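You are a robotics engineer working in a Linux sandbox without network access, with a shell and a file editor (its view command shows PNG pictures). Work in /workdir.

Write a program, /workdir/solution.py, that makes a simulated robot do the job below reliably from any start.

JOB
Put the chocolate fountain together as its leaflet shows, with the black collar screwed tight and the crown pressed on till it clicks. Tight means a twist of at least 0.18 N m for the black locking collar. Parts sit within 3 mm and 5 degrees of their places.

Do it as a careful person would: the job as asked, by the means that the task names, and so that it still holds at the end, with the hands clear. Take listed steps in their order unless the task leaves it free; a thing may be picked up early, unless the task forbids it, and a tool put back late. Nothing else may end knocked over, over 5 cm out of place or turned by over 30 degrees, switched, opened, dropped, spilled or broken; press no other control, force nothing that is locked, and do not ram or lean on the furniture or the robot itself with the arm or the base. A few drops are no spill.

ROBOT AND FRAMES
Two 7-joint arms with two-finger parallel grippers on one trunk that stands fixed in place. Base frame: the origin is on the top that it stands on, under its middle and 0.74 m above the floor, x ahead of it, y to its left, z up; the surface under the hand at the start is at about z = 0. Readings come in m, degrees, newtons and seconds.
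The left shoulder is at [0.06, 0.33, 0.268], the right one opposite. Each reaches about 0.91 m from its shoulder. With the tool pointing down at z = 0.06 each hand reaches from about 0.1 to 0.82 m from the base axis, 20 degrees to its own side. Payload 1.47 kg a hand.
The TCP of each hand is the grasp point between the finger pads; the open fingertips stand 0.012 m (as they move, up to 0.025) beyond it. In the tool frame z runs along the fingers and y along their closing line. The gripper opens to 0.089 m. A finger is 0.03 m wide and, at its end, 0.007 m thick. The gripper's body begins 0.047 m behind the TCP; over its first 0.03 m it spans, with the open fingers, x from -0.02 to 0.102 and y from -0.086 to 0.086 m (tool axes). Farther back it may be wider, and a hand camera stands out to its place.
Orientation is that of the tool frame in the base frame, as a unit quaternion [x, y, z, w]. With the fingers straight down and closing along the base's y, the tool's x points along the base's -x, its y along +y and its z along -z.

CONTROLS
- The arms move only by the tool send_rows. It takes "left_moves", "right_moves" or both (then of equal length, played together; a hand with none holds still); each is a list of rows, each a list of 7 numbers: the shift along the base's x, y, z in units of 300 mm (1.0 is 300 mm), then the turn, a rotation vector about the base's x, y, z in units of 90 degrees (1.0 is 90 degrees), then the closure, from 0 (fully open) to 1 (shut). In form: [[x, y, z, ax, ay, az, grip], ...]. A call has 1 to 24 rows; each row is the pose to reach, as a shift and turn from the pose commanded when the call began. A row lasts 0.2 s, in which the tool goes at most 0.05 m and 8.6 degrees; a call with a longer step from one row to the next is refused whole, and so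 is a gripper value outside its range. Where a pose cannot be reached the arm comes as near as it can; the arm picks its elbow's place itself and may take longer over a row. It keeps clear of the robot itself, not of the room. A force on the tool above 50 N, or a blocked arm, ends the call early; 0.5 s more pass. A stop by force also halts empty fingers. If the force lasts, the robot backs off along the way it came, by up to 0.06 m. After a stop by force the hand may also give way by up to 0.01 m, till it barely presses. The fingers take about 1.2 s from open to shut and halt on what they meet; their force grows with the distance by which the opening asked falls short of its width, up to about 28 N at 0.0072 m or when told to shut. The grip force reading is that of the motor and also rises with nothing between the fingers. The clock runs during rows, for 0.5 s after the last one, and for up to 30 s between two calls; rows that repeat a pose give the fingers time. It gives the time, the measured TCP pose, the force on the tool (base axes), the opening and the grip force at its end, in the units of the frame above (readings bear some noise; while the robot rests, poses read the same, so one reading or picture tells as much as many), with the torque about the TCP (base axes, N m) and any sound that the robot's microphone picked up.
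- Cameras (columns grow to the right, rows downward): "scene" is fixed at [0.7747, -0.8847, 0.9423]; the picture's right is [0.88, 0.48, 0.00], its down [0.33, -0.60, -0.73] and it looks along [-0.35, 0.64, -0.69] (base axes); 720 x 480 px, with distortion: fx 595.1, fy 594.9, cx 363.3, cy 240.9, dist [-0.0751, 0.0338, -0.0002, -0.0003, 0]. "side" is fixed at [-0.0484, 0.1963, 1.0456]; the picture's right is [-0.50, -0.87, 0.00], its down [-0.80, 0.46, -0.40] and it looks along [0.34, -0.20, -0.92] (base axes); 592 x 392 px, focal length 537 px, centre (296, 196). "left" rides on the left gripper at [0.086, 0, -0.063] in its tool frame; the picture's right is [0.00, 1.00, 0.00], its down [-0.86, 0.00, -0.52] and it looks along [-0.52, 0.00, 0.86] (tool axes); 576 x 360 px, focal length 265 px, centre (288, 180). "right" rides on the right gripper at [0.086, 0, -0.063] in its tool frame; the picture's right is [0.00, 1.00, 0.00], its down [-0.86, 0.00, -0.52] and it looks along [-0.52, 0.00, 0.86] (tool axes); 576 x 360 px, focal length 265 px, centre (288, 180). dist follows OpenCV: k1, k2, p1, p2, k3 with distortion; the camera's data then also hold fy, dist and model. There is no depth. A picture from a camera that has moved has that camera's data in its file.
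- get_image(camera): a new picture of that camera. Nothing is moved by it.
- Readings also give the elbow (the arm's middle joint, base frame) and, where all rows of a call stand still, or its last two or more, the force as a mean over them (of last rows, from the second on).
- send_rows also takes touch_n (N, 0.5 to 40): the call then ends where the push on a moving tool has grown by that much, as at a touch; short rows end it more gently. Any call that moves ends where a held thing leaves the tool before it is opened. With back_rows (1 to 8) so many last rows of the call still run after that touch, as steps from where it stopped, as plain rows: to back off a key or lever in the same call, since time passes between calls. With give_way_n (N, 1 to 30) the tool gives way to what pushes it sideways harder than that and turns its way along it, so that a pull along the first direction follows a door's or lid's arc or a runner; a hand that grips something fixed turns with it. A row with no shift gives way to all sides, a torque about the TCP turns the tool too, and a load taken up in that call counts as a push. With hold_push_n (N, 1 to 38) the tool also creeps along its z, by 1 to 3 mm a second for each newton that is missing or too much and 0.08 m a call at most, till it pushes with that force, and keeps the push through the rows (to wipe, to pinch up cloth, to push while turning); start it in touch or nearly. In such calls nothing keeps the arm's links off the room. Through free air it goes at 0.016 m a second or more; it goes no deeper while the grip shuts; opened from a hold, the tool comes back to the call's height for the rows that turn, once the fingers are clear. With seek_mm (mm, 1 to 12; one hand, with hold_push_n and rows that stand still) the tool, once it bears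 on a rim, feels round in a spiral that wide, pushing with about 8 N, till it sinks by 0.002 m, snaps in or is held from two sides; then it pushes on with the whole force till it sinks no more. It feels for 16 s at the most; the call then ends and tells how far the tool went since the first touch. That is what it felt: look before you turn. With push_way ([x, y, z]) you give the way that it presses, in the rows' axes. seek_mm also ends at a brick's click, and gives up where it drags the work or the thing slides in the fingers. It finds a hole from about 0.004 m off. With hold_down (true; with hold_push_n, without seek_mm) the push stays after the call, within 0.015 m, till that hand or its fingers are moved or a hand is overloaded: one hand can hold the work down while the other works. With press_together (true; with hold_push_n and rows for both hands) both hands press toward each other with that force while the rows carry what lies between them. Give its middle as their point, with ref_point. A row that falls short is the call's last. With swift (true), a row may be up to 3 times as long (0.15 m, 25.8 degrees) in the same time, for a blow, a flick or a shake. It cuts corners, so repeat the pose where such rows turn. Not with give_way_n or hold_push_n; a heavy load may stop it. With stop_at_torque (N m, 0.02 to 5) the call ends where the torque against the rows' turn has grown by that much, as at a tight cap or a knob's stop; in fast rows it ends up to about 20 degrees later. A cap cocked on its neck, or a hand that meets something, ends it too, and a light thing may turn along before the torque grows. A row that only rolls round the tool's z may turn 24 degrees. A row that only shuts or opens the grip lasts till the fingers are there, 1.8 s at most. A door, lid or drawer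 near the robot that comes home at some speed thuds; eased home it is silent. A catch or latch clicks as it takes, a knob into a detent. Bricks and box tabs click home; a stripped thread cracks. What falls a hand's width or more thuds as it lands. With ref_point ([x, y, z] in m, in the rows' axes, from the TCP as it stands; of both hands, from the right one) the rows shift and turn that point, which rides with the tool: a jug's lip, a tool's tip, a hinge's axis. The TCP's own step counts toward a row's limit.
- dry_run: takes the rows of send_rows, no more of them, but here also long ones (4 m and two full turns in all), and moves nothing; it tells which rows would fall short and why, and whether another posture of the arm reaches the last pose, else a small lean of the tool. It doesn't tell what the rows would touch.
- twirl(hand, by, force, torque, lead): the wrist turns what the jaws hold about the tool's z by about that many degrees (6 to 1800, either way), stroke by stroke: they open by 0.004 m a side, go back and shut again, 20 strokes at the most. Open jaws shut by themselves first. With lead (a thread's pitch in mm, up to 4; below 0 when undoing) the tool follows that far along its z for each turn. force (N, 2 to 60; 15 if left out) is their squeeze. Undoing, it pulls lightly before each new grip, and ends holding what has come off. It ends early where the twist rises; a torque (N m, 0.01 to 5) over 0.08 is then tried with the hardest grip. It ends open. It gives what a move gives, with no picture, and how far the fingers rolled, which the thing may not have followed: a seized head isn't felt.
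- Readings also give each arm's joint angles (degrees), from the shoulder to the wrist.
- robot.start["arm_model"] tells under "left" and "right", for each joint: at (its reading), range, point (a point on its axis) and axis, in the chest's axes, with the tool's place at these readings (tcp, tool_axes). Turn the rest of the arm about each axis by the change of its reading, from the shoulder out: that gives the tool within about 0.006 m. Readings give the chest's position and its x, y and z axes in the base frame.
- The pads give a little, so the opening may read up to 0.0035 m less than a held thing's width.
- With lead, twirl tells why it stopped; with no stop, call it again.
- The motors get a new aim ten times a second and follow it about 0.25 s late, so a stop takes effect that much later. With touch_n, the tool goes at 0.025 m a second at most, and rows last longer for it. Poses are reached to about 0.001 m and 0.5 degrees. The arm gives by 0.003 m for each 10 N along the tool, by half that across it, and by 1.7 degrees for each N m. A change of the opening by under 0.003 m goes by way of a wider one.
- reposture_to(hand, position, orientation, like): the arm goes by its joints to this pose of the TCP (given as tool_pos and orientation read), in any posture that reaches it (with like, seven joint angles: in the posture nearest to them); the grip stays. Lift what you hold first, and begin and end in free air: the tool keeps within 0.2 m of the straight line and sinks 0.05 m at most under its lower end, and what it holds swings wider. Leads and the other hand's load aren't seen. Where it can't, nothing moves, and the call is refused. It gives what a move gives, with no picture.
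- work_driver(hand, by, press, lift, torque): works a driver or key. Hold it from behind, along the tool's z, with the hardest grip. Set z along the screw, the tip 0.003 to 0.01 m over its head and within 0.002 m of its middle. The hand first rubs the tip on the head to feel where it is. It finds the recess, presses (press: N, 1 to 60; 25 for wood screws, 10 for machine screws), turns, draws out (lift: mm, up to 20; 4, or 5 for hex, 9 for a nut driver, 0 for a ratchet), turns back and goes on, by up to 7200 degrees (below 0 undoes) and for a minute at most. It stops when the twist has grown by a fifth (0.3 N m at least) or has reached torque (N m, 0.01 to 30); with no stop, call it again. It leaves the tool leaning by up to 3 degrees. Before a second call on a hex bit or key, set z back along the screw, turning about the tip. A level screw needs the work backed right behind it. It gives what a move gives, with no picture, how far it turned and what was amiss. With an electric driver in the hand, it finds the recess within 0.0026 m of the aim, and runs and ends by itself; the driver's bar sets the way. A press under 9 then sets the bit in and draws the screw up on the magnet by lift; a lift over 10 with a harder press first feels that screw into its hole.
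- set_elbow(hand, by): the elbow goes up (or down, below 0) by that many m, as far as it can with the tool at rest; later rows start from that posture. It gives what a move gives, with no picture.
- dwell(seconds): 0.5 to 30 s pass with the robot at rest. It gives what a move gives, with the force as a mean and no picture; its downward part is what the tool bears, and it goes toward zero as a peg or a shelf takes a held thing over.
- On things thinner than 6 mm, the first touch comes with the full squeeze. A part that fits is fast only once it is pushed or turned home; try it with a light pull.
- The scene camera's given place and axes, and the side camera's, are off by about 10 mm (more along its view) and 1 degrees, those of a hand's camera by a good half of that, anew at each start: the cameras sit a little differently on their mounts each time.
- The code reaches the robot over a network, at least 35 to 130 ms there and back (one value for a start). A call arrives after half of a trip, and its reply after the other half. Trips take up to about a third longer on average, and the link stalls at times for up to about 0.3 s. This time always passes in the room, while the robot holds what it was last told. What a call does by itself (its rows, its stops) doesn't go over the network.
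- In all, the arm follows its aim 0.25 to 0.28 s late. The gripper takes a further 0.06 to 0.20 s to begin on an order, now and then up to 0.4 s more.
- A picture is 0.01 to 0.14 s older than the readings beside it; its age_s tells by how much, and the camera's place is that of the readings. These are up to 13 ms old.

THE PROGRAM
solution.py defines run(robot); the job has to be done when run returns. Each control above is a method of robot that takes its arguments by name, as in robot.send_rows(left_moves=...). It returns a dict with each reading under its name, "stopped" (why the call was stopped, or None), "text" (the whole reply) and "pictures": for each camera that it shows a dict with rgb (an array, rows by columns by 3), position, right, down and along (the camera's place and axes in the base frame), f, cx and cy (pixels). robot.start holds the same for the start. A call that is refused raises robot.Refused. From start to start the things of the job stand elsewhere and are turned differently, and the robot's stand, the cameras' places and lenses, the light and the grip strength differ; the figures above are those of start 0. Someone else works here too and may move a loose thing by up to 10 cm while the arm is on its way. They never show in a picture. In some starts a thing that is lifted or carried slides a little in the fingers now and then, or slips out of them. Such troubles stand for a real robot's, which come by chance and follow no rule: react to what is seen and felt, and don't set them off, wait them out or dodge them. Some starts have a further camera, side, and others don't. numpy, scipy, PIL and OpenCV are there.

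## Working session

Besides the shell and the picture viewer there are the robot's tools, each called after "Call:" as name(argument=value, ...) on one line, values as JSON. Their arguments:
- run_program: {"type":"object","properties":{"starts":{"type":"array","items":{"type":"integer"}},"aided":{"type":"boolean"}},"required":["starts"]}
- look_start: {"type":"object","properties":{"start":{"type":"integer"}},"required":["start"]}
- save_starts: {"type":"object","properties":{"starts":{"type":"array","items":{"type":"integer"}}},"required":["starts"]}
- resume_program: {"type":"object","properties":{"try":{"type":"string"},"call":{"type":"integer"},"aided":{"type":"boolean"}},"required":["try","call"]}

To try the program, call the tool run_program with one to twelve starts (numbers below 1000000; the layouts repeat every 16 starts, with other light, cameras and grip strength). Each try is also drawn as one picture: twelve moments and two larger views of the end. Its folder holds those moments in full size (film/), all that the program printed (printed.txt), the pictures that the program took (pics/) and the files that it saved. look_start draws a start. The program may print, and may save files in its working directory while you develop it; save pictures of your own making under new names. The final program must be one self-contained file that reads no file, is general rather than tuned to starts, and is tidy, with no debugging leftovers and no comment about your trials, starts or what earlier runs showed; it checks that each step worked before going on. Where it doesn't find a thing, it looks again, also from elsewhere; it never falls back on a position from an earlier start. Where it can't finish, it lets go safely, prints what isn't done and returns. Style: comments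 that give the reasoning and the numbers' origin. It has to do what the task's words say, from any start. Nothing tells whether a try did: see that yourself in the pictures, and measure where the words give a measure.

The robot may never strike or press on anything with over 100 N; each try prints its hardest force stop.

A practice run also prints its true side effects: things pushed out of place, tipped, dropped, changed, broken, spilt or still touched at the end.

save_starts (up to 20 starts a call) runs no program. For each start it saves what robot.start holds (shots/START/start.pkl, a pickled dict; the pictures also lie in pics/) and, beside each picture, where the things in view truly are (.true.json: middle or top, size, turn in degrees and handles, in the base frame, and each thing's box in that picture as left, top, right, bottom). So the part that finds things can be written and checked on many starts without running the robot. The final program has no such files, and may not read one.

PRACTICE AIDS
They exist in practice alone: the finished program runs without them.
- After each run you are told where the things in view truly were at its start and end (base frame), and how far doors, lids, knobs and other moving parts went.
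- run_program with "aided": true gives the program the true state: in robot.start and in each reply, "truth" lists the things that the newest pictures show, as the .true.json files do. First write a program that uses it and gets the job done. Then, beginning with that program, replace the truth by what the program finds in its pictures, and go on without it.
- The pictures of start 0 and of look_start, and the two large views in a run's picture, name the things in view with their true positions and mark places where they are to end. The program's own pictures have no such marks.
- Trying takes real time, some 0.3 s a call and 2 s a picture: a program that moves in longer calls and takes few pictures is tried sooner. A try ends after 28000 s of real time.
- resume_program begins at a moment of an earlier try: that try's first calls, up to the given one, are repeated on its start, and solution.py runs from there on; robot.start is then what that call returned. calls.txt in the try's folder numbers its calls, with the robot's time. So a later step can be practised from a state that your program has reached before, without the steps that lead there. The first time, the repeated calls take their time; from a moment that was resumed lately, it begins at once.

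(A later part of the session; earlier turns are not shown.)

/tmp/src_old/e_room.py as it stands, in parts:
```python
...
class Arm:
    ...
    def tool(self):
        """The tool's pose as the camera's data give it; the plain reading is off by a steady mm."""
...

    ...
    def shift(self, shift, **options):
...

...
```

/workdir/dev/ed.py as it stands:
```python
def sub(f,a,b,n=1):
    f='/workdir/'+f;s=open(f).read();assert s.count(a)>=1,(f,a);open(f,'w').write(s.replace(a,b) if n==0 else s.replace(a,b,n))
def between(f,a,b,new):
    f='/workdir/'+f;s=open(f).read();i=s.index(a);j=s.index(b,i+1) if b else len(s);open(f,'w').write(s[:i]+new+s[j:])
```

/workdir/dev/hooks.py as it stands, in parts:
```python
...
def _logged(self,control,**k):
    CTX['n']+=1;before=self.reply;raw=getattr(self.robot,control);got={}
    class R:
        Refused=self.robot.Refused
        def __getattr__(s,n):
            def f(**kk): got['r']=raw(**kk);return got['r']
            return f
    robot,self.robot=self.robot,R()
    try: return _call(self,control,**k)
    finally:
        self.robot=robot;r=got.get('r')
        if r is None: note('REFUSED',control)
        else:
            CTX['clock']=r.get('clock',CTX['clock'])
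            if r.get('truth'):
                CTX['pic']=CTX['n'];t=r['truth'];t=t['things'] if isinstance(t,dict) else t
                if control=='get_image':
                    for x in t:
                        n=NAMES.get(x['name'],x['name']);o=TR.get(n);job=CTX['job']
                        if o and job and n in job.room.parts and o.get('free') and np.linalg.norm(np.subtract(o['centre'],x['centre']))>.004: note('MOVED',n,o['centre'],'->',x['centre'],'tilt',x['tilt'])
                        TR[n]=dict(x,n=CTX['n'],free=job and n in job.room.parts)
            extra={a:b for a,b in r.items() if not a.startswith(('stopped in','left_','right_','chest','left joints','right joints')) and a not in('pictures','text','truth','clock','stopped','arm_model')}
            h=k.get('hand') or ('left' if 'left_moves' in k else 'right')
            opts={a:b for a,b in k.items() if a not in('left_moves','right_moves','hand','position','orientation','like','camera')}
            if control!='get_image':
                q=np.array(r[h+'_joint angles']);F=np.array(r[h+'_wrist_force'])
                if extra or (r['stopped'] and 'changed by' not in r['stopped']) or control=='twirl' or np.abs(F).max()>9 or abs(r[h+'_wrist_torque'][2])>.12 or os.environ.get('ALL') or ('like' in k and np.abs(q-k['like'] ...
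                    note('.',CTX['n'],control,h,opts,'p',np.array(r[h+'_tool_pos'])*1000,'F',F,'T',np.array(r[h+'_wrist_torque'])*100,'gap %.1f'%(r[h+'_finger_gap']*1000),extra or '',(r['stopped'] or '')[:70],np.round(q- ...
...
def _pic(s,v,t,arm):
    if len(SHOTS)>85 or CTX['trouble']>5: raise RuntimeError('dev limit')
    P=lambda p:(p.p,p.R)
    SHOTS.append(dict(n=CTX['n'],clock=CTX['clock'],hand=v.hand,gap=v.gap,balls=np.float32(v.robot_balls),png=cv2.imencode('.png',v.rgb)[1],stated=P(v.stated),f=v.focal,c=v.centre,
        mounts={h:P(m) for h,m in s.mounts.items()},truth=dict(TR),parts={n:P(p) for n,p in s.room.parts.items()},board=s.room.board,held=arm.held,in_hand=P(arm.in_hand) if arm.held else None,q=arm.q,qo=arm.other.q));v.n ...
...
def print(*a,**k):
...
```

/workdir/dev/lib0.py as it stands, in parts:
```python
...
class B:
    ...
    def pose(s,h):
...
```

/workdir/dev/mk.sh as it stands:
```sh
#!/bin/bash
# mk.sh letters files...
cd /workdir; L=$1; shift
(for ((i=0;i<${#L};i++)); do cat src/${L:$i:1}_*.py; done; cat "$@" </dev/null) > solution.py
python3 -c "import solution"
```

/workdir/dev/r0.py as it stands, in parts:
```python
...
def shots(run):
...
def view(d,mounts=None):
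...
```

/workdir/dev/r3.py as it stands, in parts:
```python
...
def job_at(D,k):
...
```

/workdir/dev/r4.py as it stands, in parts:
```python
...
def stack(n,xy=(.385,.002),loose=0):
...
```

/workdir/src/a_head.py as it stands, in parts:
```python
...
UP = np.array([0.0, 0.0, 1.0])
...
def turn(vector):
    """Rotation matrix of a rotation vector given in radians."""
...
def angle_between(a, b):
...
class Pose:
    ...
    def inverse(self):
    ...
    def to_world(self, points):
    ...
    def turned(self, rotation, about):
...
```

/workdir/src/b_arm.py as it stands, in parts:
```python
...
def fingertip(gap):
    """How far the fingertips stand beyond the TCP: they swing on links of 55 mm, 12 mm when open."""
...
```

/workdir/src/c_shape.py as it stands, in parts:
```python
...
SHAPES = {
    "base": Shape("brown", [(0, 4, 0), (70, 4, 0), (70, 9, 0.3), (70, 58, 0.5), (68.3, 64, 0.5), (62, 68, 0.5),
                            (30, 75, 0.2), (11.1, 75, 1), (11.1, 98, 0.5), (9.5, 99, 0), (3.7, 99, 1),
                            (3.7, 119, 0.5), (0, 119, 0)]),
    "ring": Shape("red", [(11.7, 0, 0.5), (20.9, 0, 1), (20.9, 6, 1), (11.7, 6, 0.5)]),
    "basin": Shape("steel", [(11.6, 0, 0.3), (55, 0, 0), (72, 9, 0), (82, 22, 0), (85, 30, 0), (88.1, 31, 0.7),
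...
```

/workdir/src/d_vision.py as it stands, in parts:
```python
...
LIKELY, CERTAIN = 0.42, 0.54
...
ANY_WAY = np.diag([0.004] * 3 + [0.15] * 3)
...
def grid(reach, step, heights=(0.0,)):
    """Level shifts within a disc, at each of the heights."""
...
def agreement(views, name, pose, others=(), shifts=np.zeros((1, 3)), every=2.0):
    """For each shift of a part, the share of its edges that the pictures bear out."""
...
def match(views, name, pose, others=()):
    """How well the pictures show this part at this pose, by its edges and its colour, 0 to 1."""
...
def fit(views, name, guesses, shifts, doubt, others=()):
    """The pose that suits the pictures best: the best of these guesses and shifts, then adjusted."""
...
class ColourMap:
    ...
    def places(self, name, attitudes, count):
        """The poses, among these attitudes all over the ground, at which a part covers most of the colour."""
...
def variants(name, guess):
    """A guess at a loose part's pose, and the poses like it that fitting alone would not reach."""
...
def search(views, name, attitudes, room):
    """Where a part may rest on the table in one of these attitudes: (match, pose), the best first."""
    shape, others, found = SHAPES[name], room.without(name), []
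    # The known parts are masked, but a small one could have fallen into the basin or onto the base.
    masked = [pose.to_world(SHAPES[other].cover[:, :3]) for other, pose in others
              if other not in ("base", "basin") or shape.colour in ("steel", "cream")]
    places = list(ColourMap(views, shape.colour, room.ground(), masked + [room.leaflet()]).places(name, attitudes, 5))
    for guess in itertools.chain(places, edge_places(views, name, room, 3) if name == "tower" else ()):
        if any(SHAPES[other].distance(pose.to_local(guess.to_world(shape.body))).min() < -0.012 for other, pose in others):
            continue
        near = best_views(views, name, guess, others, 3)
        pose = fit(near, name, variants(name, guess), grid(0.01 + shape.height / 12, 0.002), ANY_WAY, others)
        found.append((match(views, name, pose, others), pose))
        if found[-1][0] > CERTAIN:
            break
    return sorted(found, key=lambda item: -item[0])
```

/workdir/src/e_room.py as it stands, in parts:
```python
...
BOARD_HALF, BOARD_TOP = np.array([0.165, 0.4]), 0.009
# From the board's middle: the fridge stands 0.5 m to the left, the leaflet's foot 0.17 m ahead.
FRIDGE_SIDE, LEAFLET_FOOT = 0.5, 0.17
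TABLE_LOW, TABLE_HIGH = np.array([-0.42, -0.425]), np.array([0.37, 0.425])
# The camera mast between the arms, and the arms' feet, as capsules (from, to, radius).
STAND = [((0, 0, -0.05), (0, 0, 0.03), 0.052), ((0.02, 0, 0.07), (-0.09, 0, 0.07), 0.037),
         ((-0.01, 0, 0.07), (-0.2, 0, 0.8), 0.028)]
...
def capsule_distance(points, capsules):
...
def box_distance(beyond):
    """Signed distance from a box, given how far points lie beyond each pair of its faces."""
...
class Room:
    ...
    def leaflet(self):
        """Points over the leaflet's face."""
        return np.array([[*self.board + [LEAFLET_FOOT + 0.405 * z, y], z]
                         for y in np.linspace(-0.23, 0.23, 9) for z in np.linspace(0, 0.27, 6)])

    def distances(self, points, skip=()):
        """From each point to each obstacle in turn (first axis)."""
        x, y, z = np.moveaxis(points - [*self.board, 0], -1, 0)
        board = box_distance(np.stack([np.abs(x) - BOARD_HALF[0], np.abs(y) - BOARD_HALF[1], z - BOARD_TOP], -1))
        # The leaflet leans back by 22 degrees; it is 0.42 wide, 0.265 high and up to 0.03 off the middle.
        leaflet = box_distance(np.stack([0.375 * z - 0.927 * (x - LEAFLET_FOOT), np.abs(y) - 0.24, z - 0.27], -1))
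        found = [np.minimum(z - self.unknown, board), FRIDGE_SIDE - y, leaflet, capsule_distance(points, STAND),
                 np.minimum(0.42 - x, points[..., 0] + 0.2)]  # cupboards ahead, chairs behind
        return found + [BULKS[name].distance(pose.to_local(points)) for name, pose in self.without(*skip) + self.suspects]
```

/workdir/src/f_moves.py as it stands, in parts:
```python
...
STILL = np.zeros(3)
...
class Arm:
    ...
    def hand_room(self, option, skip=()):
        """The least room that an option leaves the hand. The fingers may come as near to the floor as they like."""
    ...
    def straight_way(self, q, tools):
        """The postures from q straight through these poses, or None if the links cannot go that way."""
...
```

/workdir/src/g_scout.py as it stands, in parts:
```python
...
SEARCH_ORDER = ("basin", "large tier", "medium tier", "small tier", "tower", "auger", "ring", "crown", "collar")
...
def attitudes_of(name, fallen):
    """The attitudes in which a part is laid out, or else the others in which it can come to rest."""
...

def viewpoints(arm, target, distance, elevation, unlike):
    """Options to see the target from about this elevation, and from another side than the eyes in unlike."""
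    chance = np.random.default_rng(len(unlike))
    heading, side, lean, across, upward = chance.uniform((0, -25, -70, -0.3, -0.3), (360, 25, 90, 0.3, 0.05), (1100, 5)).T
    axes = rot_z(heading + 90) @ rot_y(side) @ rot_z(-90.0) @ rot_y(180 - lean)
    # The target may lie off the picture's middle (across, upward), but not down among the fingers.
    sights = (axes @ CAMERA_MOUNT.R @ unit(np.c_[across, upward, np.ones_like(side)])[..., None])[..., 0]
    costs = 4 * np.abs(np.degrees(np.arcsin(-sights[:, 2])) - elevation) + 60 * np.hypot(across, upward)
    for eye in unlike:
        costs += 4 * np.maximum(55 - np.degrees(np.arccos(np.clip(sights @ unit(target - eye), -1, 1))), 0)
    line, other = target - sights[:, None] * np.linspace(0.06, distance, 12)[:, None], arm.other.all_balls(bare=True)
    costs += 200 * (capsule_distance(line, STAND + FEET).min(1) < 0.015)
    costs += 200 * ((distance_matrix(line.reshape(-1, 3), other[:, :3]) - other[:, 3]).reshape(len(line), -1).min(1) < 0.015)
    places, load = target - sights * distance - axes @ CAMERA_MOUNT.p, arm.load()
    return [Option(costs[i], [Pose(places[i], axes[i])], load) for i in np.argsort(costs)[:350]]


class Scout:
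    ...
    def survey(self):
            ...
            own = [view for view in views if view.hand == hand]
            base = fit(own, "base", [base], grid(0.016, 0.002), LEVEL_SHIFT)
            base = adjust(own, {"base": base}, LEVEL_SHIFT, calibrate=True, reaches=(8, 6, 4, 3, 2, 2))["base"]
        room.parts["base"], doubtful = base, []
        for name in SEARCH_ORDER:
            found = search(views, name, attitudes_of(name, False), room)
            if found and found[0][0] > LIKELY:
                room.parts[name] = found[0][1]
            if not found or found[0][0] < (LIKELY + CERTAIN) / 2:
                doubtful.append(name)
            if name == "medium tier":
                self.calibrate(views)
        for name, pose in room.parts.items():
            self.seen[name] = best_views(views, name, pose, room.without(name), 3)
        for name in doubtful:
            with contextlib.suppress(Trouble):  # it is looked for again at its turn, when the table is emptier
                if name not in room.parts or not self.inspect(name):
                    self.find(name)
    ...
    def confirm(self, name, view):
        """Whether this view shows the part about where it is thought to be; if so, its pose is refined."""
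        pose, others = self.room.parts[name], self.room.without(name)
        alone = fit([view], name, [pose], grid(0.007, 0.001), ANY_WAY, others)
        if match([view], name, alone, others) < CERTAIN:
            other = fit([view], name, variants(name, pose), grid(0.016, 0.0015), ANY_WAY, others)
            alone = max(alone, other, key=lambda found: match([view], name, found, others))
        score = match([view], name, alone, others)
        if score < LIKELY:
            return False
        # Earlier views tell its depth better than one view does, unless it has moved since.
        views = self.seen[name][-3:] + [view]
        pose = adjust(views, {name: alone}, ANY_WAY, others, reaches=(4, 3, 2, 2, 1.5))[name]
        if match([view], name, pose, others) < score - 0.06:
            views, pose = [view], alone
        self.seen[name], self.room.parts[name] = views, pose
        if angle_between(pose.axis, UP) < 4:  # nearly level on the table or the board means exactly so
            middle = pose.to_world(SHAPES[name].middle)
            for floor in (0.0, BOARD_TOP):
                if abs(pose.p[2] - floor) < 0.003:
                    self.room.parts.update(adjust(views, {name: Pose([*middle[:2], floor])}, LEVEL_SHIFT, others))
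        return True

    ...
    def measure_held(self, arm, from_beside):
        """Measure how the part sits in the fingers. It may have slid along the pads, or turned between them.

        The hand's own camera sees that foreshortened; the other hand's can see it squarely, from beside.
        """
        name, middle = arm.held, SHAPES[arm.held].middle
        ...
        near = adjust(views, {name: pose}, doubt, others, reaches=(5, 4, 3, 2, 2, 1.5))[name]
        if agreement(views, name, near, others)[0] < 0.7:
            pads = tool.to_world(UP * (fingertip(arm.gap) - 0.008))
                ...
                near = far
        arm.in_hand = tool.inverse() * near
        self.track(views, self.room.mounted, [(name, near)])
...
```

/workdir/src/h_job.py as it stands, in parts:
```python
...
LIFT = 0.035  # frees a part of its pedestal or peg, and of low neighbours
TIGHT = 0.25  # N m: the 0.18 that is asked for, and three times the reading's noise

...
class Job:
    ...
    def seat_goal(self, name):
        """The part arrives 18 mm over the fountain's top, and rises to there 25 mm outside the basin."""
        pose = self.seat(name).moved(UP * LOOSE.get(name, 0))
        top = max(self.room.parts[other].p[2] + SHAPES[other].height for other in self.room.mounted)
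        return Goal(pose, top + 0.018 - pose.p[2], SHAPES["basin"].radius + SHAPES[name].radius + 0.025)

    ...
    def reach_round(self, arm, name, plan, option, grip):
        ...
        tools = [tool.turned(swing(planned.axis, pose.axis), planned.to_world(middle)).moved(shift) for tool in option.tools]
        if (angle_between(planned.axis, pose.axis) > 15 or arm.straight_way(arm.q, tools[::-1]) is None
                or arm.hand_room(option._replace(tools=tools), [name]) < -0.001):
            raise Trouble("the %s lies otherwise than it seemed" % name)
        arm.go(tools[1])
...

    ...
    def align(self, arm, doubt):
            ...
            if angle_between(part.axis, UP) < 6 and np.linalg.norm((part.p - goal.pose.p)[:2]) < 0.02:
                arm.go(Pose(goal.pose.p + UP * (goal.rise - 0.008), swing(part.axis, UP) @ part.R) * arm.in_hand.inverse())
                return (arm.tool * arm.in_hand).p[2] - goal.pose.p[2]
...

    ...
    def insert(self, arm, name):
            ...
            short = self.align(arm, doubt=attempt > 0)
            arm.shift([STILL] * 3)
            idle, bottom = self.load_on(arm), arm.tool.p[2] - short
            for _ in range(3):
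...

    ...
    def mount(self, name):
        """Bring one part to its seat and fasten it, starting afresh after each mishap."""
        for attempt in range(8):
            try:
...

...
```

```bash
cd /workdir && cat > dev/e1.py <<'E'
exec(open('/workdir/dev/ed.py').read())
sub('src/e_room.py','''# From the board's middle: the fridge stands 0.5 m to the left, the leaflet's foot 0.17 m ahead.
FRIDGE_SIDE, LEAFLET_FOOT = 0.5, 0.17
''','''# From the board's middle: the leaflet's foot is 0.17 m ahead and the fridge's side 0.5 m to the left.
# The fridge's door stands out from that side, from 0.22 m ahead.
LEAFLET_FOOT, FRIDGE_SIDE, FRIDGE_DOOR = 0.17, 0.5, (0.22, 0.44)
''')
sub('src/e_room.py','''        """Points over the leaflet's face."""
        return np.array([[*self.board + [LEAFLET_FOOT + 0.405 * z, y], z]
                         for y in np.linspace(-0.23, 0.23, 9) for z in np.linspace(0, 0.27, 6)])
''','''        """Points over the leaflet's face, and along the back of its stand, 0.2 m behind its foot."""
        section = [(0.405 * z, z) for z in np.linspace(0, 0.27, 6)] + [(0.2, 0)]
        return np.array([[*self.board + [LEAFLET_FOOT + x, y], z] for y in np.linspace(-0.24, 0.24, 9) for x, z in section])
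''')
sub('src/e_room.py','''        found = [np.minimum(z - self.unknown, board), FRIDGE_SIDE - y, leaflet, capsule_distance(points, STAND),
''','''        fridge = np.minimum(FRIDGE_SIDE - y, box_distance(FRIDGE_DOOR - np.stack([x, y], -1)))
        found = [np.minimum(z - self.unknown, board), fridge, leaflet, capsule_distance(points, STAND),
''')
sub('src/d_vision.py','.places(name, attitudes, 5))','.places(name, attitudes, 7))')
between('src/g_scout.py','''        alone = fit([view], name, [pose], grid(0.007''','''        # Earlier views tell''','''        alone = fit([view], name, [pose], grid(0.007, 0.001), ANY_WAY, others)
        score = match([view], name, alone, others)
        if score < CERTAIN:  # among many other poses one may suit a little better by chance
            other = fit([view], name, variants(name, pose), grid(0.016, 0.0015), ANY_WAY, others)
            if match([view], name, other, others) > score + 0.06:
                alone, score = other, match([view], name, other, others)
        # A part that shows just where the earlier views put it needs less proof.
        if score < LIKELY - 0.08 * is_near(name, alone, pose):
            return False
''')
sub('src/g_scout.py','''def viewpoints(''','''def is_near(name, one, other):
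    """Whether two poses of a part agree to 3 mm and 5 degrees."""
    middle = SHAPES[name].middle
    return np.linalg.norm(one.to_world(middle) - other.to_world(middle)) < 0.003 and angle_between(one.axis, other.axis) < 5


def viewpoints(''')
sub('src/g_scout.py','''            if not found or found[0][0] < (LIKELY + CERTAIN) / 2:
''','''            if not found or found[0][0] < (LIKELY + CERTAIN) / 2 or name == "tower":  # any upright bar looks like it
''')
between('src/g_scout.py','''        if agreement(views, name, near, others)[0] < 0.7:''','''        arm.in_hand = tool.inverse() * near''','''        score = agreement(views, name, near, others)[0]
        if score < 0.7:
            pads = tool.to_world(UP * (fingertip(arm.gap) - 0.008))
            droops = range(-18, 19, 3) if name == "basin" and score < 0.55 else [0]  # its wall is curved
            guesses = [pose.turned(turn(np.radians(y * angle + x * droop)), pads)
                       for angle in range(-30, 31, 3) for droop in droops]
            far = fit(views, name, guesses, grid(0.014, 0.0014)[:, :2] @ [x, z], doubt, others)
            if agreement(views, name, far, others)[0] > score + 0.03:
                near = far
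''')
sub('src/h_job.py','''        if (angle_between(planned.axis, pose.axis) > 15 or arm.straight_way(arm.q, tools[::-1]) is None
                or arm.hand_room(option._replace(tools=tools), [name]) < -0.001):
''','''        as_planned = is_near(name, planned, pose) or (
            angle_between(planned.axis, pose.axis) < 15 and arm.straight_way(arm.q, tools[::-1]) is not None)
        if not as_planned or arm.hand_room(option._replace(tools=tools), [name]) < -0.001:
''')
sub('src/h_job.py','''        """The part arrives 18 mm over the fountain's top, and rises to there 25 mm outside the basin."""''',
'''        """The part rises 25 mm outside the basin, and arrives high enough to clear the top even if it has slid."""''')
sub('src/h_job.py','top + 0.018 - pose.p[2]','top + HEADROOM - pose.p[2]')
sub('src/h_job.py','(goal.rise - 0.008)','(goal.rise - HEADROOM + 0.01)')
sub('src/h_job.py','''TIGHT = 0.25''','''HEADROOM = 0.03  # over the fountain's top: a part that slides in the fingers may hang 2 cm lower
TIGHT = 0.25''')
sub('src/h_job.py','''                arm.shift([STILL] * 3)
                if arm.gap > self.grip.width''','''                with contextlib.suppress(Trouble):  # emptied fingers take a moment to shut
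                    arm.shift([STILL] * 3)
                if arm.gap > self.grip.width''')
sub('src/h_job.py','for attempt in range(8):','for attempt in range(10):')
sub('dev/hooks.py',"len(SHOTS)>85 or CTX['trouble']>5","len(SHOTS)>110 or CTX['trouble']>8")
sub('dev/hooks.py',"if not a.startswith(('stopped in',","if not a.startswith(('stops so far','stopped in',")
E
python3 dev/e1.py && cat > dev/t15.py <<'E'
# replay the survey's search on recorded runs
exec(open('/workdir/dev/r3.py').read())
for run in sys.argv[1:]:
    D=shots(run);job,v=job_at(D,12);V=[view(d,v.mounts) for d in D[:12]];room=job.room;T=D[11]['truth'];room.parts={'base':room.parts['base']};out=[];t0=time.time()
    for n in SEARCH_ORDER:
        f=search(V,n,attitudes_of(n,False),room)
        if not f: out.append(n[:3]+' NONE');continue
        e=np.linalg.norm(f[0][1].to_world(SHAPES[n].middle)-T[n]['centre'])*1000
        out.append('%s %.2f%s'%(n[:3],f[0][0],' ERR%.0f'%e if e>3 else ''))
        if f[0][0]>LIKELY: room.parts[n]=f[0][1]
    print(run,' | '.join(out),'%.0fs'%(time.time()-t0),flush=True)
E
cat dev/par.sh; dev/par.sh dev/t15.py "022_start14 022_start1 022_start2 022_start3 020_start6 020_start7" "022_start4 022_start5 022_start9 022_start10 020_start8"
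```

```text
#!/bin/bash
# par.sh script list1 list2
export OMP_NUM_THREADS=1 OPENBLAS_NUM_THREADS=1
cd /workdir; python3 $1 $2 > /tmp/a.txt 2>&1 & python3 $1 $3 > /tmp/b.txt 2>&1; wait; cat /tmp/a.txt /tmp/b.txt
022_start14 bas 0.76 | lar 0.73 | med 0.69 | sma 0.69 | tow 0.61 | aug 0.54 | rin 0.82 | cro 0.61 | col 0.61 10s
022_start1 bas 0.79 | lar 0.72 | med 0.69 | sma 0.66 | tow 0.57 | aug 0.51 | rin 0.78 | cro 0.63 | col 0.65 11s
022_start2 bas 0.78 | lar 0.75 | med 0.61 ERR4 | sma 0.77 | tow 0.62 | aug 0.54 | rin 0.81 | cro 0.60 | col 0.63 20s
022_start3 bas 0.83 | lar 0.74 | med 0.67 | sma 0.71 | tow 0.63 | aug 0.54 | rin 0.83 | cro 0.63 | col 0.61 19s
020_start6 bas 0.76 | lar 0.71 | med 0.68 | sma 0.66 | tow 0.57 | aug 0.55 | rin 0.82 | cro 0.60 | col 0.59 11s
020_start7 bas 0.81 | lar 0.70 | med 0.59 | sma 0.64 | tow 0.57 | aug 0.46 | rin 0.80 | cro 0.57 ERR4 | col 0.57 12s
022_start4 bas 0.79 | lar 0.70 | med 0.66 | sma 0.70 | tow 0.56 | aug 0.52 | rin 0.81 | cro 0.58 | col 0.58 11s
022_start5 bas 0.82 | lar 0.67 ERR7 | med 0.68 | sma 0.70 | tow 0.57 | aug 0.53 | rin 0.82 | cro 0.64 | col 0.58 12s
022_start9 bas 0.80 | lar 0.73 | med 0.75 | sma 0.70 | tow 0.60 | aug 0.53 | rin 0.82 | cro 0.63 | col 0.59 12s
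022_start10 bas 0.82 | lar 0.72 | med 0.68 | sma 0.61 ERR3 | tow 0.62 | aug 0.53 | rin 0.82 | cro 0.62 | col 0.64 20s
020_start8 bas 0.83 | lar 0.72 | med 0.64 | sma 0.67 | tow 0.62 | aug 0.48 | rin 0.81 | cro 0.62 | col 0.55 11s
```

```bash
cd /workdir && dev/mk.sh abcdefgh dev/hooks.py && df -h /workdir | tail -1; du -sh runs
```

```text
/dev/vda        252G  2.6G   79G   4% /
984M	runs
```

Call:
run_program(starts=[16,27,28,29,31,30,22,23,24,17], aided=true)

```text
start 16: the program ran to its end; ended at 662 s after 302 calls; force stops 0; side effects: none; picture: runs/023_start16/film.png
truly, at the start (base frame, m): red sealing ring middle [0.27, 0.127, 0.019], turned -90.0 degrees; steel chocolate basin middle [0.43, 0.202, 0.026], turned -90.0 degrees; cream auger middle [0.275, -0.108, 0.073], turned -90.0 degrees; stepped steel tower middle [0.075, -0.118, 0.021], turned 91.0 degrees; large steel tier middle [0.45, -0.173, 0.025], turned -90.0 degrees; medium steel tier middle [0.445, -0.326, 0.024], turned -90.0 degrees; small steel tier middle [0.3, -0.313, 0.023], turned -90.0 degrees; black locking collar middle [0.195, 0.092, 0.012], turned 161.0 degrees; brown crown cup middle [0.231, 0.368, 0.021], turned -109.0 degrees; chocolate fountain base middle [0.38, 0.002, 0.069], turned -90.0 degrees; chocolate fountain leaflet middle [0.644, 0.002, 0.133], turned -90.0 degrees; teal fountain board middle [0.375, 0.002, 0.011], turned -90.0 degrees
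truly, at the end (base frame, m): red sealing ring middle [0.385, 0.002, 0.087], turned -105.0 degrees; steel chocolate basin middle [0.385, 0.003, 0.106], turned -108.0 degrees; cream auger middle [0.385, 0.003, 0.173], turned -71.0 degrees; stepped steel tower middle [0.385, 0.003, 0.168], turned -161.0 degrees; large steel tier middle [0.385, 0.003, 0.138], turned -75.0 degrees; medium steel tier middle [0.386, 0.003, 0.177], turned -100.0 degrees; small steel tier middle [0.386, 0.004, 0.212], turned 15.0 degrees; black locking collar middle [0.385, 0.002, 0.1], turned 53.0 degrees; brown crown cup middle [0.385, 0.003, 0.243], turned -45.0 degrees
While fitting the medium tier: the part slipped out of the fingers.
The fountain is put together: the collar is tight and the crown has clicked.

start 27: the program ran to its end; ended at 782 s after 353 calls; force stops 0; side effects: none; picture: runs/023_start27/film.png
truly, at the start (base frame, m): red sealing ring middle [0.27, 0.077, 0.019], turned -90.0 degrees; steel chocolate basin middle [0.43, 0.152, 0.026], turned -90.0 degrees; cream auger middle [0.275, -0.158, 0.073], turned -90.0 degrees; stepped steel tower middle [0.252, -0.38, 0.084], turned -126.0 degrees; large steel tier middle [0.45, -0.223, 0.025], turned -90.0 degrees; medium steel tier middle [0.445, -0.376, 0.024], turned -90.0 degrees; small steel tier middle [0.181, -0.057, 0.019], turned 171.0 degrees; black locking collar middle [0.123, 0.106, 0.008], turned -63.0 degrees; brown crown cup middle [0.196, 0.253, 0.017], turned 3.0 degrees; chocolate fountain base middle [0.38, -0.048, 0.069], turned -90.0 degrees; teal fountain board middle [0.375, -0.048, 0.011], turned -90.0 degrees; chocolate fountain leaflet middle [0.644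, -0.048, 0.133], turned -90.0 degrees
truly, at the end (base frame, m): red sealing ring middle [0.384, -0.048, 0.087], turned -106.0 degrees; steel chocolate basin middle [0.385, -0.047, 0.106], turned -89.0 degrees; cream auger middle [0.385, -0.048, 0.173], turned -85.0 degrees; stepped steel tower middle [0.384, -0.047, 0.168], turned -41.0 degrees; large steel tier middle [0.385, -0.047, 0.138], turned -64.0 degrees; medium steel tier middle [0.384, -0.047, 0.177], turned -48.0 degrees; small steel tier middle [0.384, -0.047, 0.212], turned -153.0 degrees; black locking collar middle [0.385, -0.048, 0.1], turned -103.0 degrees; brown crown cup middle [0.384, -0.047, 0.243], turned 49.0 degrees
While fitting the small tier: the part slipped out of the fingers.
While fitting the small tier: the part slipped out of the fingers.
The fountain is put together: the collar is tight and the crown has clicked.

start 28: the program ran to its end; ended at 659 s after 305 calls; force stops 0; side effects: none; picture: runs/023_start28/film.png
truly, at the start (base frame, m): red sealing ring middle [0.27, 0.127, 0.019], turned -90.0 degrees; steel chocolate basin middle [0.43, 0.202, 0.026], turned -90.0 degrees; cream auger middle [0.275, -0.108, 0.073], turned -90.0 degrees; stepped steel tower middle [0.078, -0.073, 0.021], turned 83.0 degrees; large steel tier middle [0.45, -0.173, 0.025], turned -90.0 degrees; medium steel tier middle [0.445, -0.326, 0.024], turned -90.0 degrees; small steel tier middle [0.197, -0.281, 0.021], turned 66.0 degrees; black locking collar middle [0.166, -0.017, 0.008], turned -95.0 degrees; brown crown cup middle [0.219, 0.238, 0.021], turned -22.0 degrees; chocolate fountain base middle [0.38, 0.002, 0.069], turned -90.0 degrees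; chocolate fountain leaflet middle [0.645, 0.03, 0.133], turned -90.0 degrees; teal fountain board middle [0.375, 0.002, 0.011], turned -90.0 degrees
truly, at the end (base frame, m): red sealing ring middle [0.385, 0.003, 0.087], turned -108.0 degrees; steel chocolate basin middle [0.384, 0.002, 0.106], turned -139.0 degrees; cream auger middle [0.385, 0.003, 0.173], turned -75.0 degrees; stepped steel tower middle [0.385, 0.004, 0.168], turned 103.0 degrees; large steel tier middle [0.385, 0.004, 0.138], turned -75.0 degrees; medium steel tier middle [0.385, 0.004, 0.177], turned -89.0 degrees; small steel tier middle [0.385, 0.004, 0.212], turned 63.0 degrees; black locking collar middle [0.385, 0.003, 0.1], turned -60.0 degrees; brown crown cup middle [0.385, 0.004, 0.243], turned -66.0 degrees
The fountain is put together: the collar is tight and the crown has clicked.

start 29: the program ran to its end; ended at 669 s after 312 calls; force stops 0; side effects: none; picture: runs/023_start29/film.png
truly, at the start (base frame, m): red sealing ring middle [0.27, 0.127, 0.019], turned -90.0 degrees; steel chocolate basin middle [0.43, 0.202, 0.026], turned -90.0 degrees; cream auger middle [0.275, -0.108, 0.073], turned -90.0 degrees; stepped steel tower middle [0.066, -0.183, 0.022], turned 96.0 degrees; large steel tier middle [0.45, -0.173, 0.025], turned -90.0 degrees; medium steel tier middle [0.445, -0.326, 0.024], turned -90.0 degrees; small steel tier middle [0.234, -0.319, 0.023], turned 167.0 degrees; black locking collar middle [0.245, 0.23, 0.017], turned -49.0 degrees; brown crown cup middle [0.239, 0.369, 0.021], turned 2.0 degrees; chocolate fountain base middle [0.38, 0.002, 0.069], turned -90.0 degrees; teal fountain board middle [0.375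, 0.002, 0.011], turned -90.0 degrees; chocolate fountain leaflet middle [0.644, 0.002, 0.133], turned -90.0 degrees
truly, at the end (base frame, m): red sealing ring middle [0.385, 0.001, 0.087], turned -106.0 degrees; steel chocolate basin middle [0.386, 0.003, 0.106], turned -76.0 degrees; cream auger middle [0.385, 0.003, 0.173], turned -59.0 degrees; stepped steel tower middle [0.384, 0.003, 0.168], turned -79.0 degrees; large steel tier middle [0.384, 0.004, 0.138], turned -75.0 degrees; medium steel tier middle [0.384, 0.003, 0.177], turned -73.0 degrees; small steel tier middle [0.384, 0.003, 0.212], turned 77.0 degrees; black locking collar middle [0.385, 0.002, 0.1], turned -58.0 degrees; brown crown cup middle [0.384, 0.003, 0.243], turned 47.0 degrees
The fountain is put together: the collar is tight and the crown has clicked.

start 31: the program ran to its end; ended at 565 s after 267 calls; force stops 0; side effects: none; picture: runs/023_start31/film.png
truly, at the start (base frame, m): red sealing ring middle [0.27, 0.077, 0.019], turned -90.0 degrees; steel chocolate basin middle [0.43, 0.152, 0.026], turned -90.0 degrees; cream auger middle [0.275, -0.158, 0.073], turned -90.0 degrees; stepped steel tower middle [0.221, -0.245, 0.084], turned -20.0 degrees; large steel tier middle [0.45, -0.223, 0.025], turned -90.0 degrees; medium steel tier middle [0.445, -0.376, 0.024], turned -90.0 degrees; small steel tier middle [0.238, -0.375, 0.023], turned -175.0 degrees; black locking collar middle [0.155, -0.133, 0.008], turned -34.0 degrees; brown crown cup middle [0.172, 0.056, 0.012], turned -83.0 degrees; chocolate fountain base middle [0.38, -0.048, 0.069], turned -90.0 degrees; chocolate fountain leaflet middle [0.644, -0.048, 0.133], turned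 -90.0 degrees; teal fountain board middle [0.375, -0.048, 0.011], turned -90.0 degrees
truly, at the end (base frame, m): red sealing ring middle [0.384, -0.047, 0.087], turned -136.0 degrees; steel chocolate basin middle [0.385, -0.047, 0.106], turned -90.0 degrees; cream auger middle [0.386, -0.048, 0.173], turned -76.0 degrees; stepped steel tower middle [0.385, -0.048, 0.168], turned -82.0 degrees; large steel tier middle [0.385, -0.048, 0.138], turned -60.0 degrees; medium steel tier middle [0.385, -0.048, 0.177], turned -60.0 degrees; small steel tier middle [0.385, -0.047, 0.212], turned 140.0 degrees; black locking collar middle [0.385, -0.048, 0.1], turned -17.0 degrees; brown crown cup middle [0.385, -0.048, 0.243], turned -98.0 degrees
The fountain is put together: the collar is tight and the crown has clicked.

start 30: the program ran to its end; ended at 617 s after 282 calls; force stops 0; side effects: none; picture: runs/023_start30/film.png
truly, at the start (base frame, m): red sealing ring middle [0.22, 0.177, 0.019], turned -90.0 degrees; steel chocolate basin middle [0.38, 0.252, 0.026], turned -90.0 degrees; cream auger middle [0.225, -0.058, 0.073], turned -90.0 degrees; stepped steel tower middle [0.033, -0.141, 0.021], turned 94.0 degrees; large steel tier middle [0.4, -0.123, 0.025], turned -90.0 degrees; medium steel tier middle [0.395, -0.276, 0.024], turned -90.0 degrees; small steel tier middle [0.185, -0.287, 0.023], turned -62.0 degrees; black locking collar middle [0.109, 0.066, 0.008], turned -151.0 degrees; brown crown cup middle [0.151, 0.254, 0.019], turned 83.0 degrees; chocolate fountain base middle [0.33, 0.052, 0.069], turned -90.0 degrees; chocolate fountain leaflet middle [0.599, 0.047, 0.133], turned -90.0 degrees; teal fountain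 board middle [0.325, 0.052, 0.011], turned -90.0 degrees
truly, at the end (base frame, m): red sealing ring middle [0.335, 0.052, 0.087], turned -121.0 degrees; steel chocolate basin middle [0.335, 0.053, 0.106], turned -106.0 degrees; cream auger middle [0.336, 0.052, 0.173], turned -60.0 degrees; stepped steel tower middle [0.336, 0.052, 0.168], turned -116.0 degrees; large steel tier middle [0.336, 0.052, 0.138], turned -75.0 degrees; medium steel tier middle [0.336, 0.052, 0.177], turned -90.0 degrees; small steel tier middle [0.336, 0.052, 0.212], turned -167.0 degrees; black locking collar middle [0.335, 0.052, 0.1], turned 169.0 degrees; brown crown cup middle [0.336, 0.052, 0.243], turned 23.0 degrees
The fountain is put together: the collar is tight and the crown has clicked.

start 22: the program ran to its end; ended at 640 s after 299 calls; force stops 0; side effects: none; picture: runs/023_start22/film.png
truly, at the start (base frame, m): red sealing ring middle [0.27, 0.177, 0.019], turned -90.0 degrees; steel chocolate basin middle [0.43, 0.252, 0.026], turned -90.0 degrees; cream auger middle [0.275, -0.058, 0.073], turned -90.0 degrees; stepped steel tower middle [0.106, -0.118, 0.022], turned -105.0 degrees; large steel tier middle [0.45, -0.123, 0.025], turned -90.0 degrees; medium steel tier middle [0.445, -0.276, 0.024], turned -90.0 degrees; small steel tier middle [0.197, -0.18, 0.021], turned -164.0 degrees; black locking collar middle [0.169, 0.104, 0.008], turned -47.0 degrees; brown crown cup middle [0.229, 0.401, 0.021], turned -145.0 degrees; chocolate fountain base middle [0.38, 0.052, 0.069], turned -90.0 degrees; teal fountain board middle [0.375, 0.052, 0.011], turned -90.0 degrees; chocolate fountain leaflet middle [0.644, 0.052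, 0.133], turned -90.0 degrees
truly, at the end (base frame, m): red sealing ring middle [0.385, 0.051, 0.087], turned -121.0 degrees; steel chocolate basin middle [0.385, 0.051, 0.106], turned -108.0 degrees; cream auger middle [0.385, 0.051, 0.173], turned -57.0 degrees; stepped steel tower middle [0.386, 0.051, 0.168], turned 168.0 degrees; large steel tier middle [0.386, 0.051, 0.138], turned -90.0 degrees; medium steel tier middle [0.386, 0.051, 0.177], turned -17.0 degrees; small steel tier middle [0.386, 0.051, 0.212], turned 73.0 degrees; black locking collar middle [0.385, 0.051, 0.1], turned -104.0 degrees; brown crown cup middle [0.386, 0.051, 0.243], turned -94.0 degrees
The fountain is put together: the collar is tight and the crown has clicked.

start 23: the program ran to its end; ended at 657 s after 299 calls; force stops 0; side effects: none; picture: runs/023_start23/film.png
truly, at the start (base frame, m): red sealing ring middle [0.27, 0.127, 0.019], turned -90.0 degrees; steel chocolate basin middle [0.43, 0.202, 0.026], turned -90.0 degrees; cream auger middle [0.275, -0.108, 0.073], turned -90.0 degrees; stepped steel tower middle [0.064, -0.172, 0.021], turned 97.0 degrees; large steel tier middle [0.45, -0.173, 0.025], turned -90.0 degrees; medium steel tier middle [0.445, -0.326, 0.024], turned -90.0 degrees; small steel tier middle [0.2, -0.281, 0.021], turned -26.0 degrees; black locking collar middle [0.179, 0.179, 0.008], turned -8.0 degrees; brown crown cup middle [0.224, 0.333, 0.021], turned -114.0 degrees; chocolate fountain base middle [0.38, 0.002, 0.069], turned -90.0 degrees; teal fountain board middle [0.375, 0.002, 0.011], turned -90.0 degrees; chocolate fountain leaflet middle [0.645, 0.016, 0.133], turned -90.0 degrees
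truly, at the end (base frame, m): red sealing ring middle [0.385, 0.003, 0.087], turned -121.0 degrees; steel chocolate basin middle [0.385, 0.003, 0.106], turned -106.0 degrees; cream auger middle [0.386, 0.002, 0.173], turned -76.0 degrees; stepped steel tower middle [0.385, 0.003, 0.168], turned -77.0 degrees; large steel tier middle [0.386, 0.003, 0.138], turned -76.0 degrees; medium steel tier middle [0.385, 0.003, 0.177], turned -75.0 degrees; small steel tier middle [0.385, 0.003, 0.212], turned -9.0 degrees; black locking collar middle [0.385, 0.002, 0.1], turned -20.0 degrees; brown crown cup middle [0.385, 0.003, 0.243], turned -129.0 degrees
The fountain is put together: the collar is tight and the crown has clicked.

start 24: the program ran to its end; ended at 671 s after 310 calls; force stops 0; side effects: none; picture: runs/023_start24/film.png
truly, at the start (base frame, m): red sealing ring middle [0.27, 0.177, 0.019], turned -90.0 degrees; steel chocolate basin middle [0.43, 0.252, 0.026], turned -90.0 degrees; cream auger middle [0.275, -0.058, 0.073], turned -90.0 degrees; stepped steel tower middle [0.071, -0.163, 0.022], turned -94.0 degrees; large steel tier middle [0.45, -0.123, 0.025], turned -90.0 degrees; medium steel tier middle [0.445, -0.276, 0.024], turned -90.0 degrees; small steel tier middle [0.218, -0.307, 0.023], turned 55.0 degrees; black locking collar middle [0.2, 0.393, 0.013], turned -168.0 degrees; brown crown cup middle [0.2, 0.293, 0.018], turned -90.0 degrees; chocolate fountain base middle [0.38, 0.052, 0.069], turned -90.0 degrees; teal fountain board middle [0.375, 0.052, 0.011], turned -90.0 degrees; chocolate fountain leaflet middle [0.644, 0.052, 0.133], turned -90.0 degrees
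truly, at the end (base frame, m): red sealing ring middle [0.385, 0.052, 0.087], turned -121.0 degrees; steel chocolate basin middle [0.386, 0.053, 0.106], turned -120.0 degrees; cream auger middle [0.386, 0.052, 0.173], turned -76.0 degrees; stepped steel tower middle [0.386, 0.052, 0.168], turned 81.0 degrees; large steel tier middle [0.386, 0.052, 0.138], turned -75.0 degrees; medium steel tier middle [0.386, 0.052, 0.177], turned -105.0 degrees; small steel tier middle [0.387, 0.052, 0.212], turned 10.0 degrees; black locking collar middle [0.385, 0.052, 0.1], turned 170.0 degrees; brown crown cup middle [0.386, 0.052, 0.243], turned -105.0 degrees
While fitting the basin: the part slipped out of the fingers.
The fountain is put together: the collar is tight and the crown has clicked.

start 17: the program ran to its end; ended at 726 s after 338 calls; force stops 0; side effects: none; picture: runs/023_start17/film.png
truly, at the start (base frame, m): red sealing ring middle [0.22, 0.177, 0.019], turned -90.0 degrees; steel chocolate basin middle [0.38, 0.252, 0.026], turned -90.0 degrees; cream auger middle [0.225, -0.058, 0.073], turned -90.0 degrees; stepped steel tower middle [0.026, -0.071, 0.021], turned -94.0 degrees; large steel tier middle [0.4, -0.123, 0.025], turned -90.0 degrees; medium steel tier middle [0.395, -0.276, 0.024], turned -90.0 degrees; small steel tier middle [0.15, -0.178, 0.021], turned 94.0 degrees; black locking collar middle [0.041, 0.209, 0.008], turned 65.0 degrees; brown crown cup middle [0.187, 0.067, 0.021], turned 78.0 degrees; chocolate fountain base middle [0.33, 0.052, 0.069], turned -90.0 degrees; chocolate fountain leaflet middle [0.594, 0.052, 0.133], turned -90.0 degrees; teal fountain board middle [0.325, 0.052, 0.011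], turned -90.0 degrees
truly, at the end (base frame, m): red sealing ring middle [0.334, 0.051, 0.087], turned -125.0 degrees; steel chocolate basin middle [0.335, 0.052, 0.106], turned -109.0 degrees; cream auger middle [0.335, 0.051, 0.173], turned -89.0 degrees; stepped steel tower middle [0.335, 0.052, 0.168], turned -117.0 degrees; large steel tier middle [0.335, 0.052, 0.138], turned -91.0 degrees; medium steel tier middle [0.335, 0.052, 0.177], turned -90.0 degrees; small steel tier middle [0.335, 0.052, 0.212], turned 94.0 degrees; black locking collar middle [0.334, 0.052, 0.1], turned -70.0 degrees; brown crown cup middle [0.335, 0.052, 0.243], turned 92.0 degrees
The fountain is put together: the collar is tight and the crown has clicked.
```

```bash
cd /workdir; python3 dev/sum.py 023 | cut -c1-250; grep -h "twirl" runs/023*/log.txt | cut -c1-330 | head -8
```

```text
== start16 OK 662s calls 302 pics 47 cpu 88: ring Rh(1) .62 | basi Lh(5)...(-2) .63 | coll Rh(0) .57 .59 | auge Lh(-1) .49 | towe Lh(15)......(-1) .57 | larg Rh(2) .58 | medi RRh(35)...(2) .49 | smal Lh(0) .58 | crow Rh(-3) .61
      518 . 222 reposture_to right {} 0.0 {'stopped (right hand)': 'the held thing left the tool; the commanded pose is now the measured one'} stopped (right ha
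      518 PRINT While fitting the medium tier: the part slipped out of the fingers.
      519 . 223 send_rows right {} 0.0 stopped in row 1 (right hand): the held thing left the tool; the comma
      522 find medium tier
== start17 OK 726s calls 338 pics 47 cpu 96: ring Rh(20)..(-0) .64 | basi Lh(14)..(-1) .63 | coll Rh(8)..(-0) .64 .57 | auge Lh(16)..(-1) .54 | towe L(-58)Rh(-1) .63 | larg Rh(3) .62 | medi Rh(2) .58 | smal Lh(1) .63 | crow Rh(10)......(9)......(9)..
      431 MOVED tower [0.026, -0.071, 0.021] -> [0.357, 0.227, 0.031] tilt 94
== start22 OK 640s calls 299 pics 43 cpu 81: ring Rh(1) .51 | basi Lh(4)..(-2) .67 | coll Rh(2) .61 .64 | auge Lh(15).(-1) .50 | towe Lh(14)..(-1) .52 | larg Lh(39)..(2) .65 | medi Rh(66)..(34)....(0) .50 | smal Lh(31)..(-1) .63 | crow Rh(8)...(7).(-
== start23 OK 657s calls 299 pics 46 cpu 89: ring Rh(22)..(-1) .68 | basi Lh(-1) .65 | coll Rh(8)...(-0) .55 .57 | auge Lh(15)..(-2) .47 | towe L(-58)Rh(15).(14)..(-1) .58 | larg Rh(40).(2) .64 | medi Rh(1) .56 | smal Lh(1) .66 | crow Rh(-3) .60
      434 MOVED tower [0.064, -0.172, 0.021] -> [0.402, 0.178, 0.031] tilt 94
== start24 OK 671s calls 310 pics 49 cpu 86: ring Rh(-0) .68 | basi LLh(-2) .63 | coll Rhh(9).(1) .59 .58 | auge Lh(15).(-2) .59 | towe Lh(12)..(-0) .52 | larg Rh(2) .69 | medi Rh(1) .60 | smal Lh(30).(-1) .63 | crow Rh(9)..(-2) .60
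      155 . 78 reposture_to left {} 0.0 {'stopped (left hand)': 'the held thing left the tool; the commanded pose is now the measured one'} stopped (left hand):
      155 PRINT While fitting the basin: the part slipped out of the fingers.
      158 find basin
== start27 OK 782s calls 353 pics 51 cpu 106: ring Rh(2) .72 | basi Lh(16)...(-3) .67 | coll Rh(9)....(2) .65 .64 | auge Lh(0) .56 | towe Rh(16)....(14)...(2) .63 | larg Rh(1) .61 | medi Rh(2) .60 | smal LLh(36)..(4)......(3)......h | crow Rh(-2) .65
      601 . 256 reposture_to left {} 0.0 {'head pan, tilt': [-10.7, 63.1], 'heard': 'thud', 'stopped (left hand)': 'the held thing left the tool; the commanded 
      601 PRINT While fitting the small tier: the part slipped out of the fingers.
      604 find small tier
      708 . 314 send_rows left {'touch_n': 3} 9.5 {'head pan, tilt': [-10.7, 63.1]} stopped in row 8 (left hand): the held thing left the tool; the comman
      708 PRINT While fitting the small tier: the part slipped out of the fingers.
      708 . 315 send_rows left {} 0.0 {'head pan, tilt': [-10.7, 63.1]} stopped in row 2 (left hand): the held thing left the tool; the comman
      710 find small tier
== start28 OK 659s calls 305 pics 46 cpu 92: ring Rh(22)...(-2) .76 | basi Lh(-1) .61 | coll Lh(6)..(-2) .49 .50 | auge Lh(17).(0) .51 | towe L(-56)Rh(-1) .65 | larg Rh(1) .71 | medi Rh(-0) .58 | smal Lh(32).....(0) .60 | crow Rh(-4) .47
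      428 MOVED tower [0.078, -0.073, 0.021] -> [0.402, 0.182, 0.03] tilt 94
== start29 OK 669s calls 312 pics 45 cpu 81: ring Rh(22)...(1) .59 | basi Lh(-1) .65 | coll Rh(8)..(7).(-1) .56 .58 | auge Lh(4)......(5)......(5)......h(2) .49 | towe Lh(-0) .58 | larg Rh(1) .63 | medi Rh(35)...(2) .57 | smal Lh(31)...(-1) .50 | cro
== start30 OK 617s calls 282 pics 43 cpu 83: ring Rh(22)...(1) .67 | basi Lh(-1) .66 | coll Rh(8)..(0) .58 .55 | auge Lh(11).(-5) .58 | towe Lh(-1) .56 | larg Rh(1) .64 | medi Rh(1) .55 | smal Lh(30)..(-1) .61 | crow Rh(-2) .50
== start31 OK 565s calls 267 pics 43 cpu 81: ring Rh(23)...(1) .64 | basi Lh(15)...(0) .74 | coll Lh(-1) .62 .66 | auge Lh(-1) .52 | towe Rh(15).(13).(1) .57 | larg Rh(2) .68 | medi Rh(2) .59 | smal Lh(-1) .68 | crow Rh(-2) .50
 296  563      . 127 twirl left {'by': 720, 'force': 15, 'torque': 0.25, 'lead': 2.0} p [384.4   2.3 126. ] F [ 0.  -0.9  0. ] T [0. 1. 2.] gap 53.0 {'fingers rolled': 720.0, 'strokes': 6}  
 335  654      . 129 twirl left {'by': 720, 'force': 15, 'torque': 0.25, 'lead': 2.0} p [385.    2.2 123.4] F [-0.4  0.1 -0.5] T [-1. -3.  3.] gap 52.1 {'fingers rolled': 343.0, 'strokes': 5} the twist at the wrist rose to the torque asked for 
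 291  583      . 126 twirl right {'by': 720, 'force': 15, 'torque': 0.25, 'lead': 2.0} p [334.9  51.9 122.7] F [-0.5 -0.3 -0.2] T [1. 3. 0.] gap 53.6 {'fingers rolled': 720.0, 'strokes': 6}  
 330  679      . 128 twirl right {'by': 720, 'force': 15, 'torque': 0.25, 'lead': 2.0} p [334.2  51.3 120.7] F [ 0.2 -0.1 -0.3] T [-3.  2.  2.] gap 52.9 {'fingers rolled': 368.0, 'strokes': 5} the twist at the wrist rose to the torque asked for 
 286  566      . 124 twirl right {'by': 720, 'force': 15, 'torque': 0.25, 'lead': 2.0} p [385.   52.1 125.6] F [ 0.   0.1 -0.6] T [-4. -3. -4.] gap 54.3 {'fingers rolled': 720.0, 'strokes': 6}  
 325  657      . 126 twirl right {'by': 720, 'force': 15, 'torque': 0.25, 'lead': 2.0} p [384.8  51.8 123.3] F [ 1.  -0.5  0.3] T [ 1.  2. -1.] gap 53.9 {'fingers rolled': 373.0, 'strokes': 5} the twist at the wrist rose to the torque asked for 
 293  542      . 129 twirl left {'by': 720, 'force': 15, 'torque': 0.25, 'lead': 2.0} p [384.6   1.7 124.4] F [0.8 0.  0.9] T [0. 0. 3.] gap 53.6 {'fingers rolled': 720.0, 'strokes': 6}  
 332  626      . 131 twirl left {'by': 720, 'force': 15, 'torque': 0.25, 'lead': 2.0} p [385.2   2.4 122. ] F [0.3 0.1 0.8] T [ 3.  0. -1.] gap 53.1 {'fingers rolled': 367.0, 'strokes': 5} the twist at the wrist rose to the torque asked for 
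```

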